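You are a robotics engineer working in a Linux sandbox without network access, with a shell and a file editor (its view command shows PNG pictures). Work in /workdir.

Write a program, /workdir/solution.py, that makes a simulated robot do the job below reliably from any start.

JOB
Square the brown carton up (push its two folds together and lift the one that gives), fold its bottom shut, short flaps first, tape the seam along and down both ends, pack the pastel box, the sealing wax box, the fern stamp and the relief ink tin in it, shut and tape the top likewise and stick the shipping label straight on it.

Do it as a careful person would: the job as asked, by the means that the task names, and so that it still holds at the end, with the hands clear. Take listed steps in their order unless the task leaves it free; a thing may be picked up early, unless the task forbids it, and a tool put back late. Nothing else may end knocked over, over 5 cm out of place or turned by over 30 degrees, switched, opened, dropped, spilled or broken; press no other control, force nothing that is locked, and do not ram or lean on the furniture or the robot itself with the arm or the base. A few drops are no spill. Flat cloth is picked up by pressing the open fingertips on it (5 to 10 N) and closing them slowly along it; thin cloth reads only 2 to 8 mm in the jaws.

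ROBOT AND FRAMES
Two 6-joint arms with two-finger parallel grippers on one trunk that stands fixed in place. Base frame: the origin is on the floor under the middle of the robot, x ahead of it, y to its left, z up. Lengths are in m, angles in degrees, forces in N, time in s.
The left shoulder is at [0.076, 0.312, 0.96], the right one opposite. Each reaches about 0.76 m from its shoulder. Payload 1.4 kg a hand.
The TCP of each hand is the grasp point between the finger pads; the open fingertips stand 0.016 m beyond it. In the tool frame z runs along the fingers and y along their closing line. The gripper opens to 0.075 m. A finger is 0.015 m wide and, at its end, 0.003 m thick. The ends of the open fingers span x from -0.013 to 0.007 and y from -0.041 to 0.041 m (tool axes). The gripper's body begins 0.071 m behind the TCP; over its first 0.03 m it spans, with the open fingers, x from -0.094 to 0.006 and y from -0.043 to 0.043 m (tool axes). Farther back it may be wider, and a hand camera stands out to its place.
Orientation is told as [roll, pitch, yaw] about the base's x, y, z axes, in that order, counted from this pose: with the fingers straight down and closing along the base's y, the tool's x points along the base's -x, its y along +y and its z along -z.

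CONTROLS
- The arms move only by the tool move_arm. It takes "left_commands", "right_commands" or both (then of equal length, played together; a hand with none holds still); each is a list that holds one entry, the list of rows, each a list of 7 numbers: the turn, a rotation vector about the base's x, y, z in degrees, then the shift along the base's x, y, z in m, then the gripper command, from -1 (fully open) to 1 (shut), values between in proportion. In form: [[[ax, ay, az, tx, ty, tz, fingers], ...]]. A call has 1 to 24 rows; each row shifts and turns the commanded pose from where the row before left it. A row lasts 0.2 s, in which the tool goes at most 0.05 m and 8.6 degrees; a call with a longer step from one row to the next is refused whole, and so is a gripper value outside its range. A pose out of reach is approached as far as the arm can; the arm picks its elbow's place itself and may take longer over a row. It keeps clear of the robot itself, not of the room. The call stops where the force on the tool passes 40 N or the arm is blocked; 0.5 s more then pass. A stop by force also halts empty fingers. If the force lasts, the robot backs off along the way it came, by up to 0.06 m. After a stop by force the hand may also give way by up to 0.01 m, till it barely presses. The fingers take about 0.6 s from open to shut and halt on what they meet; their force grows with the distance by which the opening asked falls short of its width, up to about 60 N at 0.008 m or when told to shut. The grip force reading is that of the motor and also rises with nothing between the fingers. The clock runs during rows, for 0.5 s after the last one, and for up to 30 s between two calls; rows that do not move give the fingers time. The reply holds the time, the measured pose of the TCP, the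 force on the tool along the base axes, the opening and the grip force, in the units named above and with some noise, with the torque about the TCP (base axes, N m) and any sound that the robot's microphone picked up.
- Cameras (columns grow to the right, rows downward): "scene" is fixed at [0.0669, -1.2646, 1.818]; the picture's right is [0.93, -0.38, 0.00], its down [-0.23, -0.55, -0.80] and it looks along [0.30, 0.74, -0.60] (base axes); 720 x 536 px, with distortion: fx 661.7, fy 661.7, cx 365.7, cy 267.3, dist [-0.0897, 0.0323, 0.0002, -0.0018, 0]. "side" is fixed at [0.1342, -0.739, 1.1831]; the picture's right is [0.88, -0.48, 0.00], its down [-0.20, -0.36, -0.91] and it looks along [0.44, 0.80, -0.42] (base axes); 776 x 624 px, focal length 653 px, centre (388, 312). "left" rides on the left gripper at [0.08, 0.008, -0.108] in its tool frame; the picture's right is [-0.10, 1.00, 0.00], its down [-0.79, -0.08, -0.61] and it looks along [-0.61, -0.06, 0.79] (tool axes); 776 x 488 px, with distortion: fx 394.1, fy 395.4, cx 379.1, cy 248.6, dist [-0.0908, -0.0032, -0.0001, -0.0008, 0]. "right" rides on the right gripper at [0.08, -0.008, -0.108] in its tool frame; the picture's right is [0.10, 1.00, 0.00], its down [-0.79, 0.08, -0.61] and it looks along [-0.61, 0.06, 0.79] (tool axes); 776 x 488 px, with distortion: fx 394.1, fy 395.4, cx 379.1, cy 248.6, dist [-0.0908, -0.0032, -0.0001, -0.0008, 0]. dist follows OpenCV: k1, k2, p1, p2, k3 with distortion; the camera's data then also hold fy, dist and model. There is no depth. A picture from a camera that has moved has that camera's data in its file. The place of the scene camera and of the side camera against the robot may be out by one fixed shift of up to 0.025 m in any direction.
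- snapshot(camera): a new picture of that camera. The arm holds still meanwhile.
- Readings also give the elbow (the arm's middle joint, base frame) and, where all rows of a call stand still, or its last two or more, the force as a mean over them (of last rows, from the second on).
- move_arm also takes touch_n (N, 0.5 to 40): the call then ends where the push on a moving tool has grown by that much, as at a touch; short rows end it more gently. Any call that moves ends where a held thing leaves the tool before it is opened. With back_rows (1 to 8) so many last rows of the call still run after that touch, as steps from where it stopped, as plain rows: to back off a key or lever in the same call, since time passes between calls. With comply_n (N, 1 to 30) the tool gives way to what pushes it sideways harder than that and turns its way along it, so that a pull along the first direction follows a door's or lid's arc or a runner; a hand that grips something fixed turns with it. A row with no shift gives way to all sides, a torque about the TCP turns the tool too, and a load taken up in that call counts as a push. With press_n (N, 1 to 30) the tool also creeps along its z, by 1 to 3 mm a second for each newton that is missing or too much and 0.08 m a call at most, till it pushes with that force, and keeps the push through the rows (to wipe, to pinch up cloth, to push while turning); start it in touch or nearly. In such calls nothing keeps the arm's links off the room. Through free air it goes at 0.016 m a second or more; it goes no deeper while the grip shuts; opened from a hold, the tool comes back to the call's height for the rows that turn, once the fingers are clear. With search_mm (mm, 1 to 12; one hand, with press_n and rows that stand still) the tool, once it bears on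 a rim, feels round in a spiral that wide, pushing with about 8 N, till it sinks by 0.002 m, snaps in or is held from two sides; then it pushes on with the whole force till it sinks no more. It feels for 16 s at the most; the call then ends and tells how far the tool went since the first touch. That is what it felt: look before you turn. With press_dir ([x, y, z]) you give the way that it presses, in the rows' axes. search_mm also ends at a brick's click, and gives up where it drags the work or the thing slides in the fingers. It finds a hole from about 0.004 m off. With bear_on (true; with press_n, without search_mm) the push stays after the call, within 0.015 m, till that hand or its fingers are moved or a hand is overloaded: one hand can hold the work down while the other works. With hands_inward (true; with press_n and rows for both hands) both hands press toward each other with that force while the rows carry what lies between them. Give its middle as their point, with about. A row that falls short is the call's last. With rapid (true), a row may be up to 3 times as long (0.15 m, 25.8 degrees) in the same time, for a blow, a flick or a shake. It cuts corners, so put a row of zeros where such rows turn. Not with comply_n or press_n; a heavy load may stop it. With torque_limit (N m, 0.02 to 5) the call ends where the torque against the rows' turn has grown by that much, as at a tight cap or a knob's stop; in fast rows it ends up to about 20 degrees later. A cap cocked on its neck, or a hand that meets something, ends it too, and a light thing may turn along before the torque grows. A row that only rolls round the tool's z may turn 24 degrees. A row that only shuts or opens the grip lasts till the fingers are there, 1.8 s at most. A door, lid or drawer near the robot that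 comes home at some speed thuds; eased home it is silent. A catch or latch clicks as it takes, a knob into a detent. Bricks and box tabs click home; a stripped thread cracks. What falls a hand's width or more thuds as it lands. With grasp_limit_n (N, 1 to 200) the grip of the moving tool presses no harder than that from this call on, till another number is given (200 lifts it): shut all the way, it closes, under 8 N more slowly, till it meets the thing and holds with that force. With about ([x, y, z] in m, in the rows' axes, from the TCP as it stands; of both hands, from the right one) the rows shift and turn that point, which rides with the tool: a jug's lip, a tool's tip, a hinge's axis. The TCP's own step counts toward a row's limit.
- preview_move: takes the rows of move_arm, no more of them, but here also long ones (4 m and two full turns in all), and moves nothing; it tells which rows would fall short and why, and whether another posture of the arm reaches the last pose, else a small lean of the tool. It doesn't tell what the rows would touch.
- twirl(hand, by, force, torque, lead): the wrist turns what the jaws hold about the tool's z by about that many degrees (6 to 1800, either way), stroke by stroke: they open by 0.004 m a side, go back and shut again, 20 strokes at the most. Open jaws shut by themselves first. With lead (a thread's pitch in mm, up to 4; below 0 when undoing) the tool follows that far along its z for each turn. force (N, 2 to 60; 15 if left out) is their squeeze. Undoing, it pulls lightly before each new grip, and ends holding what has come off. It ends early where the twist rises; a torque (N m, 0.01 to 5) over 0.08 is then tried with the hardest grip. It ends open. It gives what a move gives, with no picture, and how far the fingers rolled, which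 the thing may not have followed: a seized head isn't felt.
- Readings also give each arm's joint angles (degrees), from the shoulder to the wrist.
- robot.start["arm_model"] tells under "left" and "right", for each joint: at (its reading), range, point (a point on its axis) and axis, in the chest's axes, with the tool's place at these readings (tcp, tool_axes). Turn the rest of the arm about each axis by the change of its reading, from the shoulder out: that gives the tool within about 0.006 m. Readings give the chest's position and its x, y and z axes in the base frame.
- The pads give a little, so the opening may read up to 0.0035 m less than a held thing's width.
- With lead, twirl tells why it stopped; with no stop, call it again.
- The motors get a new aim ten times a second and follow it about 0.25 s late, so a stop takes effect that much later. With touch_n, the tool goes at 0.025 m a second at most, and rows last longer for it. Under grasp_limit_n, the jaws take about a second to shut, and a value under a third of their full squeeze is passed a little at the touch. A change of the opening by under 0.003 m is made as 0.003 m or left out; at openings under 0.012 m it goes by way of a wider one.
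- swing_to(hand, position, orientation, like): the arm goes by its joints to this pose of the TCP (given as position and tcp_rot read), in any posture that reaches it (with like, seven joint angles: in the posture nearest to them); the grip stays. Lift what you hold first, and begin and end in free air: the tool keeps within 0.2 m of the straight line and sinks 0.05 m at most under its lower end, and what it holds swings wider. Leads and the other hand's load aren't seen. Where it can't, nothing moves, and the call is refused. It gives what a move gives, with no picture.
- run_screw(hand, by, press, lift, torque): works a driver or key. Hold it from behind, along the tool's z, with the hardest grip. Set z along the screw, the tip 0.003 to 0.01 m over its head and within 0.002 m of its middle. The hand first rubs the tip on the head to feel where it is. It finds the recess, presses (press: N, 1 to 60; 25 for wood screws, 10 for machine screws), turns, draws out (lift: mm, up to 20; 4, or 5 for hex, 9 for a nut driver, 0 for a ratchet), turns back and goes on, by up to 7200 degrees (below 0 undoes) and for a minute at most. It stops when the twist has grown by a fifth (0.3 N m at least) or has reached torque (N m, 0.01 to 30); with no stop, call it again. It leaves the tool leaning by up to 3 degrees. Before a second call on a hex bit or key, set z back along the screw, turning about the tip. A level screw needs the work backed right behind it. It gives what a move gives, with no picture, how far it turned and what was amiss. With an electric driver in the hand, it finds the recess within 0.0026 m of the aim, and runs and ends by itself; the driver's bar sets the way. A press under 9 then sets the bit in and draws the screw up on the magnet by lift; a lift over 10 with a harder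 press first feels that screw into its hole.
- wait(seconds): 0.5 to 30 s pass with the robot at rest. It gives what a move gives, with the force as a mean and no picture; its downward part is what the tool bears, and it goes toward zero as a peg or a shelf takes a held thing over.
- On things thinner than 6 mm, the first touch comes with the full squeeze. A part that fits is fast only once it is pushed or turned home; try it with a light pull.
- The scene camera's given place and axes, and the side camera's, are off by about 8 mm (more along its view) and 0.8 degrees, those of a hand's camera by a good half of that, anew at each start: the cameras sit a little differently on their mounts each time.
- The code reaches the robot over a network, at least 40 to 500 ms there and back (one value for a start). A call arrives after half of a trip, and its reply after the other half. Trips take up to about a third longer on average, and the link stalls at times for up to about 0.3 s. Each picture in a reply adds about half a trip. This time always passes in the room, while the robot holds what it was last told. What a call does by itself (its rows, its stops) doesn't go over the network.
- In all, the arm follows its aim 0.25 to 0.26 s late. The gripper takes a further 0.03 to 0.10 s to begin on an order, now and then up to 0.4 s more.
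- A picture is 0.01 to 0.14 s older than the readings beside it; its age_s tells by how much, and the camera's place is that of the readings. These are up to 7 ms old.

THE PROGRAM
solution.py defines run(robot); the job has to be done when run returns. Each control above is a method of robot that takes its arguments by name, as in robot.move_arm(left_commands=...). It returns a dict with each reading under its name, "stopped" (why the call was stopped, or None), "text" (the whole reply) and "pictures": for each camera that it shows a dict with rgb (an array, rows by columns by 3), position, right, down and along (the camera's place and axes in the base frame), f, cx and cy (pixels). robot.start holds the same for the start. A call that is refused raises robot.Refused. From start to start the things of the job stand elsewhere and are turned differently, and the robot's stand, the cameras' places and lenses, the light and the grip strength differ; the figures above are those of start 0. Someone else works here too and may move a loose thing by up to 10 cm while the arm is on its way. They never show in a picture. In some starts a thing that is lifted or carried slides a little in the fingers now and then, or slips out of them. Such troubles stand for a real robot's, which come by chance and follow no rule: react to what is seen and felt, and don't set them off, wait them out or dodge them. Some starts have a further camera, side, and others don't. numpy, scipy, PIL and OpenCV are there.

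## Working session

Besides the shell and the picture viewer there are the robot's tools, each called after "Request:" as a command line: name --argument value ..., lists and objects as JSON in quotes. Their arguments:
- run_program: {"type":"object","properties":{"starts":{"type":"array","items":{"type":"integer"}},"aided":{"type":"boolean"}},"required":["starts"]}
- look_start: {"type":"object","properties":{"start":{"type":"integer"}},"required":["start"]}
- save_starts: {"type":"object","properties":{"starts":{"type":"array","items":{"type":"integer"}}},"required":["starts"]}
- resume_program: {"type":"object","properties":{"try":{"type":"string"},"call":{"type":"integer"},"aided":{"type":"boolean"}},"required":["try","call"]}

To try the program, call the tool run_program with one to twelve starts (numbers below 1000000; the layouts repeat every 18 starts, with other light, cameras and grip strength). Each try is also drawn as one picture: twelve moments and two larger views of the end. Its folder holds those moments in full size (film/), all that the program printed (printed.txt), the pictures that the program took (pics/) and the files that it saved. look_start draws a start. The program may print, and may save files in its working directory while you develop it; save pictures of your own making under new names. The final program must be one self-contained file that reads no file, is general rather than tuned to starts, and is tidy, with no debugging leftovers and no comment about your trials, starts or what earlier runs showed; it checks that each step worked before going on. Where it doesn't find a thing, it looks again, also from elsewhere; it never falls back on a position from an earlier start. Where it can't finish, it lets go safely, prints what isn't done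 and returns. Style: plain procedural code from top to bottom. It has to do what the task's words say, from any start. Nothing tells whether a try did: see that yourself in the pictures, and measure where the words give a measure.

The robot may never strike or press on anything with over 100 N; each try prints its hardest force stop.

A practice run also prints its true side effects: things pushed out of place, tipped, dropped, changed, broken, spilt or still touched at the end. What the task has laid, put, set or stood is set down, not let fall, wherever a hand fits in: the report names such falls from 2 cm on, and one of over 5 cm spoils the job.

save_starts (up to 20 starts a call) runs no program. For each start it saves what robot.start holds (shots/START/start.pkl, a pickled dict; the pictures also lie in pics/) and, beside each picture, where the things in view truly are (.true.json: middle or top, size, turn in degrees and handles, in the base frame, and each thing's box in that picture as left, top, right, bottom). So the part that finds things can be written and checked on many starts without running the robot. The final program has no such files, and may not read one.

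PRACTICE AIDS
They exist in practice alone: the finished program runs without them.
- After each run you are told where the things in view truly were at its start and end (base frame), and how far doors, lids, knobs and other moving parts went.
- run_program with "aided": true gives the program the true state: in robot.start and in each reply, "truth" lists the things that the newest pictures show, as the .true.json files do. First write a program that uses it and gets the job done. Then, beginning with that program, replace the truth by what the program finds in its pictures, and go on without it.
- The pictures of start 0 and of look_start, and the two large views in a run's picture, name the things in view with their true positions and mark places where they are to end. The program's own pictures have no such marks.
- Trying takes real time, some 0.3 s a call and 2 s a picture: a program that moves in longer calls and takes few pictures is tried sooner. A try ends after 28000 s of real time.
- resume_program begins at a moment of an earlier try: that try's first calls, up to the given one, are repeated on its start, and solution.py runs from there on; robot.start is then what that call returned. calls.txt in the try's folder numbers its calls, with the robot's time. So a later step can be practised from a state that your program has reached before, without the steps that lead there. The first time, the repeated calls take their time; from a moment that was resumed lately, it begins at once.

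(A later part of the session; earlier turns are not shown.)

Request:
resume_program --try "062_start0" --call 380 --aided true

```text
start 0: the program ran to its end; ended at 870 s after 4 calls; force stops 0; side effects: order label is still touched; picture: runs/064_start0/film.png
truly, at the start (base frame, m): brown carton middle [0.54, -0.063, 0.722], turned -111.0 degrees; pastel box middle [0.405, 0.252, 0.731], turned -26.0 degrees; brown carton inside top [0.498, -0.047, 0.793], turned -111.0 degrees; sealing wax box middle [0.414, 0.148, 0.73], turned -4.0 degrees; fern stamp middle [0.572, 0.229, 0.732], turned -149.0 degrees; relief ink tin middle [0.535, 0.124, 0.737], turned 62.0 degrees; shipping label middle [0.703, 0.185, 0.795], turned -78.0 degrees; brown carton back bottom flap middle [0.409, -0.163, 0.731], turned to 0.0 degrees (shut 90.0, open 0.0); brown carton front bottom flap middle [0.459, -0.032, 0.722], turned to 0.0 degrees (shut 90.0, open 0.0); brown carton right bottom flap middle [0.4, -0.197, 0.724], turned to -0.0 degrees (shut 90.0, open 0.0); brown carton left bottom flap middle [0.476, -0.001, 0.728], turned to 0.0 degrees (shut 90.0, open 0.0); brown carton back wall middle [0.489, -0.194, 0.731], turned to 178.0 degrees (shut 90.0, open 0.0); brown carton right wall middle [0.477, -0.227, 0.724], turned to 2.0 degrees (shut 90.0, open 0.0); brown carton left wall middle [0.553, -0.031, 0.728], turned to 2.0 degrees (shut 90.0, open 0.0); brown carton back top flap middle [0.57, -0.225, 0.731], turned to 0.0 degrees (shut 90.0, open 0.0); brown carton right top flap middle [0.554, -0.256, 0.724], turned to -0.0 degrees (shut 90.0, open 0.0)
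truly, at the end (base frame, m): brown carton middle [0.516, -0.046, 0.772], turned -40.0 degrees; brown carton inside top [0.47, -0.101, 0.728], turned -40.0 degrees; shipping label middle [0.716, 0.186, 0.821], turned -79.0 degrees; label feeder middle [0.741, 0.193, 0.757], turned -78.0 degrees; cream twine cone middle [0.885, 0.187, 0.787], turned -90.0 degrees; brown carton front top flap middle [0.493, -0.074, 0.823], turned to 89.8 degrees (shut 90.0, open 0.0); brown carton front bottom flap middle [0.493, -0.074, 0.722], turned to 90.0 degrees (shut 90.0, open 0.0); brown carton left top flap middle [0.417, -0.055, 0.819], turned to 89.7 degrees (shut 90.0, open 0.0); brown carton right top flap middle [0.525, -0.148, 0.819], turned to 89.7 degrees (shut 90.0, open 0.0); brown carton left wall middle [0.389, -0.033, 0.772], turned to 89.0 degrees (shut 90.0, open 0.0); brown carton right wall middle [0.552, -0.171, 0.772], turned to 89.0 degrees (shut 90.0, open 0.0); leaflet middle [0.869, -0.165, 0.853], turned -90.0 degrees; brown carton back top flap middle [0.448, -0.13, 0.823], turned to 90.0 degrees (shut 90.0, open 0.0); leaflet middle [0.874, 0.53, 0.853], turned -90.0 degrees; brown carton back wall middle [0.425, -0.157, 0.772], turned to 91.0 degrees (shut 90.0, open 0.0)
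truly, parts that move: brown carton back bottom flap turns from 90 (shut) to 0 (open) degrees: 0 at the start, 0 to 0 on the way, 0 at the end; brown carton front bottom flap turns from 90 (shut) to 0 (open) degrees: 0 at the start, 0 to 90 on the way, 90 at the end; brown carton right bottom flap turns from 90 (shut) to 0 (open) degrees: -0 at the start, -0 to -0 on the way, -0 at the end; brown carton left bottom flap turns from 90 (shut) to 0 (open) degrees: 0 at the start, 0 to 0 on the way, 0 at the end; brown carton back wall turns from 90 (shut) to 0 (open) degrees: 178 at the start, 91 to 178 on the way, 91 at the end; brown carton right wall turns from 90 (shut) to 0 (open) degrees: 2 at the start, 2 to 89 on the way, 89 at the end; brown carton left wall turns from 90 (shut) to 0 (open) degrees: 2 at the start, 2 to 89 on the way, 89 at the end; brown carton back top flap turns from 90 (shut) to 0 (open) degrees: 0 at the start, 0 to 90 on the way, 90 at the end
```

```bash
cd /workdir; dev/r | cut -c1-190 | sed 's/dict_values//g'; dev/crop left 250 0 600 330 1.1 4
```

```text
/workdir/runs/064_start0
resumed /workdir/runs/062_start0/hist.pkl 863.4 863.4
t866.0 L e7,0,13/3 F0,0,-1([[0.71, 0.187, 0.81], -78.0, 10, [0.795, 0.825]]) ([[0.741, 0.193, 0.757], -78.0, 0, [0.72, 0.795]]) WARN ('left', array(
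t868.6 L e9,0,20/3 F1,0,0([[0.716, 0.185, 0.821], -79.0, 34, [0.795, 0.847]]) ([[0.741, 0.193, 0.757], -78.0, 0, [0.72, 0.795]]) WARN ('left', array
```

View /workdir/view/b.jpg

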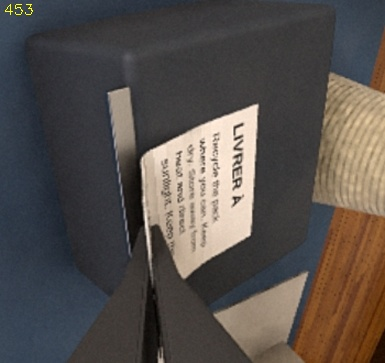

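```bash
cd /workdir; ls; ls dev; wc -l dev/lib1.py dev/m*.py; cat dev/b; cat dev/r
```

```text
dev
pics
runs
shots
solution.py
start0
view
b
cam.py
crop
e1.py
e10.py
e11.py
e12.py
e13.py
e14.py
e15.py
e16.py
e17.py
e18.py
e19.py
e2.py
e20.py
e21.py
e22.py
e23.py
e24.py
e25.py
e26.py
e27.py
e28.py
e29.py
e3.py
e30.py
e31.py
e32.py
e33.py
e34.py
e35.py
e36.py
e37.py
e38.py
e39.py
e4.py
e40.py
e41.py
e42.py
e5.py
e6.py
e7.py
e8.py
e9.py
fric.py
geo.py
hull.py
ikv.py
lg
lg2
lib0.py
lib1.py
m1.py
m2.py
m3.py
m4.py
m5.py
m6.py
m7.py
m8.py
m9.py
mock.py
pics
r
s1.py
sheet.py
truecam.py
truth.py
  206 dev/lib1.py
   66 dev/m1.py
  110 dev/m2.py
   46 dev/m3.py
   45 dev/m4.py
   65 dev/m5.py
   92 dev/m6.py
  121 dev/m7.py
   48 dev/m8.py
   22 dev/m9.py
   27 dev/mock.py
  848 total
#!/bin/bash
cd /workdir; cat dev/lib1.py dev/m2.py dev/m3.py dev/m4.py dev/m5.py $(ls dev/m[6-9].py) dev/$1.py > solution.py; shift; [ -n "$1" ] && python3 dev/mock.py "$@"; true
#!/bin/bash
cd /workdir; dev/lg "${1:-.}" $2 | sed -E 's/TEXT \[.heard: ([a-z, ]+).\]/<\1>/g; s/  +/ /g' | cut -c1-170
```

```bash
cd /workdir; cat dev/lib1.py
```

```text
import numpy as np, cv2, copy, pickle, os, sys, time
from scipy.spatial.transform import Rotation as Ro
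np.set_printoptions(precision=3, suppress=True, linewidth=170)
X,Y,Z=np.eye(3)
R0 = np.diag([-1., 1., -1.])
STIFF=np.array([80,80,80,10,10,10.]); LAG=np.array([0.25,0.85,0.5,0.62,0.52,0.4])
LOW=np.array([-148,-88,2,-88,2,-118.]); HIGH=np.array([173,118,175,88,178,118.])
def rpy(r): return Ro.from_euler('xyz', r, degrees=True).as_matrix() @ R0
def torpy(R): return Ro.from_matrix(R @ R0).as_euler('xyz', degrees=True)
def rv(v): return cv2.Rodrigues(np.radians(np.asarray(v,float)))[0]
def torv(R): return Ro.from_matrix(R).as_rotvec(degrees=True)
def unit(v): v=np.asarray(v,float); return v/np.linalg.norm(v)
def sind(a): return np.sin(np.radians(a))
def cosd(a): return np.cos(np.radians(a))
def axes(z, x=None, y=None):
    z=unit(z)
    if x is not None:
        x=unit(np.asarray(x,float)-z*np.dot(x,z)); return np.c_[x,np.cross(z,x),z]
    y=unit(np.asarray(y,float)-z*np.dot(y,z)); return np.c_[np.cross(y,z),y,z]
def ik(hand, p, R):
    s = 1 if hand=='right' else -1
    W = p - 0.1664*R[:,2] - 0.044*R[:,0] - np.array([0.06, -0.3*s, 0.96])
    az = np.arctan2(W[1], W[0])
    e = np.array([np.cos(az), np.sin(az), 0]); n = np.array([-e[1], e[0], 0])
    z = R[:,2]
    sw = np.arcsin(np.clip(z@n,-1,1))
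    pitch = np.arctan2(-z[2], z@e)
    u = np.cos(pitch)*e - np.sin(pitch)*Z
    dn = -np.sin(pitch)*e - np.cos(pitch)*Z
    roll = np.arctan2(R[:,1]@-dn, R[:,0]@dn)
    V = W - 0.074*u - 0.02*e
    r, h = V@e, V[2]; d = np.hypot(r,h); a, b = 0.264, np.hypot(.245,.06)
    c = (d*d-a*a-b*b)/(2*a*b)
    el = np.arccos(np.clip(c,-1,1))
    q2 = np.arctan2(r,h) - np.arctan2(b*np.sin(el), a+b*np.cos(el))
    q3 = el + np.arctan2(.06,.245)
    q4 = pitch - q2 - (q3-np.pi/2)
    return np.degrees([s*az, q2, q3, q4, np.pi/2 - s*sw, s*roll])
def chain(hand,q):
    s = 1 if hand=='right' else -1
    p=np.array([0.06,-0.3*s,0.96]); R=np.eye(3); P=[]; A=[]
    for ax,ang,link in ((s*Z,q[0],[.02,0,0]),(Y,q[1],[0,0,.264]),(Y,q[2]-90,[.245,0,.06]),(Y,q[3],[.074,0,0]),(-s*Z,q[4]-90,[0,0,0]),(s*X,q[5],[.1664,0,-.044])):
        P.append(p); A.append(R@ax); R=R@rv(ax*ang); p=p+R@link
    return p, R@np.array([[0,0,1],[0,1,0],[-1,0,0.]]), np.array(P), np.array(A)
def fk(hand,q): return chain(hand,q)[:2]
def torque(hand,q,F,at):
    p,R,P,A=chain(hand,q); return np.cross(A,p+R@at-P)@F
def margin(q): return min((q-LOW).min(),(HIGH-q).min(),(q[2]-44)*0.7)
class G: pass
g=G()
def log(*a): print(*[{k:v for k,v in x.items() if k in('centre','yaw','tilt','foot_top_z')}.values() if isinstance(x,dict) else x for x in a],file=g.logf,flush=True)
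def begin(robot):
    g.robot=robot; g.r=robot.start; g.cmd={}; g.want={}; g.grip={}; g.load={}; g.trim={}; g.way={}; g.q={}; g.hist=[]; g.seen={}; g.m={}; g.logf=open('log.txt','w'); g.n=0
    g.no=int(os.getcwd().split('start')[-1].split('_')[0])
    for h in ('left','right'):
        g.cmd[h]=meas(h); g.want[h]=(*meas(h),np.zeros(3)); g.grip[h]=max(-1.,1-2*g.r[h+'_grip_width']/0.075); g.load[h]=(0,np.zeros(3),np.zeros(3)); g.trim[h]=np.zeros(6); g.way[h]=np.zeros(6); g.q[h]=joints(h)
    if g.r['t']>0:
        import glob
        for f in sorted(glob.glob(f'/workdir/runs/*_start{g.no}/hist.pkl'),reverse=True):
            try: H=pickle.load(open(f,'rb'))
            except Exception: continue
            m=[e for e in H if abs(e[0]['t']-g.r['t'])<0.35 and all(np.abs(np.array(e[0][h+'_position'])-g.r[h+'_position']).max()<0.002 for h in g.cmd)]
            if m:
                e=m[0]; g.cmd=dict(e[1]); g.load=dict(e[2])
                if len(e)>3: g.__dict__.update(e[3])
                log('resumed',f,e[0]['t'],g.r['t']); break
        else: log('NO MATCH')
def meas(h): return np.array(g.r[h+'_position']), rpy(g.r[h+'_tcp_rot'])
def joints(h): return np.delete(g.r[h+'_joint angles'],2)
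def aim(h,p,R,F):
    q=ik(h,p,R); w,com,tipp=g.load[h]
    g.way[h]=np.clip(g.way[h]+(q-g.q[h])/0.12,-1,1); g.trim[h]*=np.exp(-np.abs(q-g.q[h]).max()/15); g.q[h]=q
    q=q+np.degrees((torque(h,q,w*Z,com)+torque(h,q,F,tipp))/STIFF)+g.trim[h]+LAG*g.way[h]
    if margin(q)<3: g.warn.append((h,np.round(q)))
    return fk(h,q)
def show(h,tag=''):
    p,R=meas(h); c,C,F=g.want[h]
    log(f"{tag} #{g.n} {h[0]} p={p} e={np.round((p-c)*1000)} {np.round(torv(R@C.T),1)} F={np.round(g.r[h+'_wrist_force'])} q={np.round(joints(h))} w={g.r[h+'_grip_width']}"+(f" STOP {g.r['stopped']}" if g.r['stopped'] else ''))
def send(poses,grips,**kw):
    """poses: hand -> list of commanded poses"""
    n=len(next(iter(poses.values()))); rows={h:[] for h in poses}
    last={h:g.cmd[h] for h in poses}
    for i in range(n):
        D={h:(torv(poses[h][i][1]@last[h][1].T),poses[h][i][0]-last[h][0]) for h in poses}
        k=max(1,*[int(np.ceil(max(np.linalg.norm(d[0])/8.4,np.linalg.norm(d[1])/0.048))) for d in D.values()])
        for h in poses:
            rows[h]+=[[float(x) for x in (*(D[h][0]/k),*(D[h][1]/k),grips[h])]]*k; last[h]=poses[h][i]
    for i in range(0,len(rows[h]),24):
        g.r=g.robot.move_arm(**{h+'_commands':[rows[h][i:i+24]] for h in rows},**kw); g.n+=1
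        extra=[l for l in g.r['text'].split('\n') if not l.startswith(('t:','left_','right_','chest','left joints allow','right joints allow'))]
        extra=[l[:150] for l in extra if not l.startswith('stops so far')]
        if extra: log('   TEXT',extra)
        if g.r['stopped']: break
    for h in poses:
        g.grip[h]=grips[h]; g.cmd[h]=meas(h) if g.r['stopped'] else last[h]
    g.hist.append(({k:v for k,v in g.r.items() if k not in('pictures','text')},dict(g.cmd),dict(g.load),copy.deepcopy({k:v for k,v in g.__dict__.items() if k in('want','grip','trim','way','q','n','m','seen','th')})))
    pickle.dump(g.hist,open('hist.pkl','wb'))
def go(left=None,right=None,step=0.04,turn=7.,pad=0,joint=False,grip={},n=1,**kw):
    """target: (p,R[,F]) or list of them"""
    T={h:(t if isinstance(t,list) else [t]) for h,t in (('left',left),('right',right)) if t is not None}
    for h in grip: T.setdefault(h,[g.want[h]]*max([1]+[len(t) for t in T.values()]))
    poses={h:[] for h in T}; g.warn=[]
    for i in range(len(next(iter(T.values())))):
        E={}; k=n
        for h in T:
            t=T[h][i]; w=g.want[h]
            E[h]=(w[0] if t[0] is None else np.array(t[0],float), w[1] if t[1] is None else t[1], np.array(t[2],float) if len(t)>2 else np.zeros(3))
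            k=max(k,int(np.ceil(max(np.linalg.norm(torv(E[h][1]@w[1].T))/turn,np.linalg.norm(E[h][0]-w[0])/step)-1e-6)))
        for h in T:
            w=g.want[h]; e=E[h]; d=torv(e[1]@w[1].T); qa,qb=ik(h,*w[:2]),ik(h,*e[:2])
            for s in np.arange(1,k+1)/k:
                p,R=fk(h,qa+s*(qb-qa)) if joint else (w[0]+s*(e[0]-w[0]),rv(d*s)@w[1])
                poses[h].append(aim(h,p,R,w[2]+s*(e[2]-w[2])))
            g.want[h]=e
    for h in T: poses[h]+=[poses[h][-1]]*pad
    if g.warn:
        w=min(g.warn,key=lambda w:margin(w[1])); log('   WARN',w)
        if margin(w[1])<-3: raise Fail('reach')
    send(poses,{h:grip.get(h,g.grip[h]) for h in T},**kw)
    log(f"t{g.r['t']:.1f} "+' '.join(brief(h) for h in T))
    if g.r['stopped'] and not kw: raise Fail(g.r['stopped'])
class Fail(Exception): pass
def ints(v): return ','.join(str(int(round(x))) for x in v)
def brief(h):
    p,R=meas(h); c,C,F=g.want[h]; w=g.r[h+'_grip_width']
    return f"{h[0].upper()} {ints(p*1000)} e{ints((p-c)*1000)}/{np.linalg.norm(torv(R@C.T)):.0f} F{ints(force(h))}"+(f' w{w*1000:.1f}' if 0<w<0.07 else '')
def settle(*hands,tol=0.0015,tries=3):
    for _ in range(tries):
        off=[h for h in hands if np.linalg.norm(meas(h)[0]-g.want[h][0])>tol]
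        if not off: return
        for h in off:
            e=g.q[h]-ik(h,*meas(h)); same=e*g.way[h]>0; big=np.abs(e)>0.1
            g.trim[h]+=np.where(big,np.where(same,e,0.5*e),0); g.way[h]=np.where(big,np.sign(e),g.way[h])
        go(**{h:g.want[h] for h in off})
def T(name):
    for t in g.r.get('truth',[]): g.seen[t['name']]=t
    return g.seen.get(name)
def angles():
    s=' '.join(sorted(f"{''.join(w[0] for w in t['name'].split()[2:])}={t['now']:.0f}" for t in g.r.get('truth',[]) if 'now' in t))
    c=T('brown carton'); log('      ',s,c['centre'],c['yaw'],c['tilt'])
def snap(*cams):
    for c in cams:
        s=g.robot.snapshot(camera=c); g.r={**g.r,'truth':s.get('truth',[])}; g.n+=1; T('')
def tip(p,R): return np.array(p)-0.016*R[:,2]
def look(eye,target,off=24,roll=0):
    d=unit(np.array(target,float)-eye); y=unit(np.cross(Z,d)); y=rv(d*roll)@y; z=rv(y*off)@d; R=axes(z,y=y)
    return np.array(eye)-R@[0.08,0,-0.108],R
def best(h,cands,need=12):
    sc=[min(margin(ik(h,*c[:2])),need) for c in cands]; return cands[int(np.argmax(sc))]
from scipy.optimize import least_squares
def parts(th):
    """name -> (wall middle, along, outward) in the carton's frame (origin: middle of the front wall's inner face; x=u, y=v, z=n)"""
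    e=np.array([cosd(th),0,sind(th)]); m=np.array([-sind(th),0,cosd(th)])
    return {'front':(0*X,X,-Z),'right':(0.105*X+0.07*e,e,-m),'back':(0.14*e,-X,Z),'left':(-0.105*X+0.07*e,-e,m)}
def state():
    tr=[t for t in g.r.get('truth',[]) if t['name'].startswith('brown carton') and 'centre' in t]
    w=[t['now'] if 'back' not in t['name'] else 180-t['now'] for t in tr if t['name'].endswith('wall')]
    th=np.mean(w) if w else g.th; g.th=th; W=parts(th); L=[]; M=[]; g.fl={}
    for t in tr:
        k=t['name'].split()[2:] or ['front','wall']; c,a,o=W[k[0]]; c=c+0.00175*o
        if k[1]=='wall':
            L.append(c); M.append(t['centre'])
            if 'axis' in t: L.append(c-0.1*Y); M.append(np.array(t['centre'])+0.1*np.array(t['axis']))
        else:
            s=Y if k[1]=='top' else -Y; p=c+s*(0.0507 if k[0] in('front','back') else 0.0467); g.fl[k[0][0]+k[1][0]]=t['now']
            L+=[p,p+0.0356*(s*cosd(t['now'])-o*sind(t['now']))]; M+=[t['pivot'],t['centre']]
    L=np.array(L); M=np.array(M); R=Ro.align_vectors(M-M.mean(0),L-L.mean(0))[0].as_matrix()
    return M.mean(0)-R@L.mean(0),R,th
def angles():
    o,R,th=state(); log('     ',f'th={th:.0f}',' '.join(f'{k}={a:.0f}' for k,a in sorted(g.fl.items()) if abs(a)>1.5),'c',ints(1000*(o+R@[0.07*cosd(th),0,0.07*sind(th)])),'u',ints(100*R[:,0]),'v',ints(100*R[:,1]))
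def carton():
    o,R,th=state(); u=unit(R[:,0]*[1,1,0]); o[2]=0.72
    return o-0.105*u,o+0.105*u,u,np.cross(Z,u)
def hull(w=0,dense=False):
    P=[]; zs=(-0.068,-0.055,-0.04,-0.02,0.016)
    for z in (np.arange(0.016,-0.06,-0.003) if dense else (0.016,0.008,0,-0.01,-0.02,-0.03,-0.04,-0.048,-0.055,-0.068)):
        x0=np.interp(z,zs,(-0.094,-0.094,-0.065,-0.038,-0.008)); t=np.interp(z,zs,(0.027,0.027,0.02,0.011,0.003))
        for s in (-1,1):
            for x in np.linspace(x0,0.007,2+int(-x0/0.02)): P+=[(x,s*w/2,z),(x,s*(w/2+t*(1 if x>-0.03 else 0.6)),z)]
    if dense: return np.array(P)
    P+=[(x,y,z) for x in (-0.094,-0.06,-0.03,0.006) for y in (-0.043,-0.02,0.02,0.043) for z in (-0.071,-0.101)]
    P+=[(-0.044+0.031*cosd(a),0.031*sind(a),z) for a in range(0,360,45) for z in (-0.125,-0.15,-0.175,-0.2)]
    P+=[(0.085+a,y,-0.113+b) for a,b in ((0.016,0),(-0.016,0),(0,0.016),(0,-0.016)) for y in (-0.03,0,0.03)]+[(x,0,-0.118) for x in (0,0.025,0.05)]
    return np.array(P)
def force(h):
    """force that the hand exerts at its working point, from the joints' give"""
    q=joints(h); w,com,at=g.load[h]; p,R,P,A=chain(h,q); J=np.cross(A,p+R@at-P)
    tau=np.radians(ik(h,*g.cmd[h])-q-LAG*g.way[h]*0.7)*STIFF-torque(h,q,w*Z,com); W=1/(np.radians(LAG)*STIFF)
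    return np.linalg.lstsq(J*W[:,None],tau*W,rcond=None)[0]
def sdf(P,c,R,half):
    d=np.abs((P-c)@R)-half; return np.linalg.norm(np.maximum(d,0),axis=-1)+np.minimum(d.max(-1),0)
def panels(o,R,th=90,fl={}):
    out={}
    for k,(c,a,n) in parts(th).items():
        c=c+0.00175*n; L=0.105 if k in('front','back') else 0.07; h=0.0507 if L>0.1 else 0.0467
        out[k]=(o+R@c,R@np.c_[a,Y,n],np.array([L,h,0.00175]))
        for e,s in (('t',Y),('b',-Y)):
            an=fl.get(k[0]+e,0); r=s*cosd(an)-n*sind(an)
            out[k[0]+e]=(o+R@(c+s*h+0.0356*r),R@np.c_[a,r,np.cross(a,r)],np.array([L-0.0035,0.0356,0.00175]))
    return out
def run(robot):
    begin(robot)
    for h in g.load:
        if not g.load[h][0]: g.load[h]=(0,np.zeros(3),np.array([0,0,0.014]))
    try: main()
    except Fail as e: log('FAIL',e); snap('scene')
```

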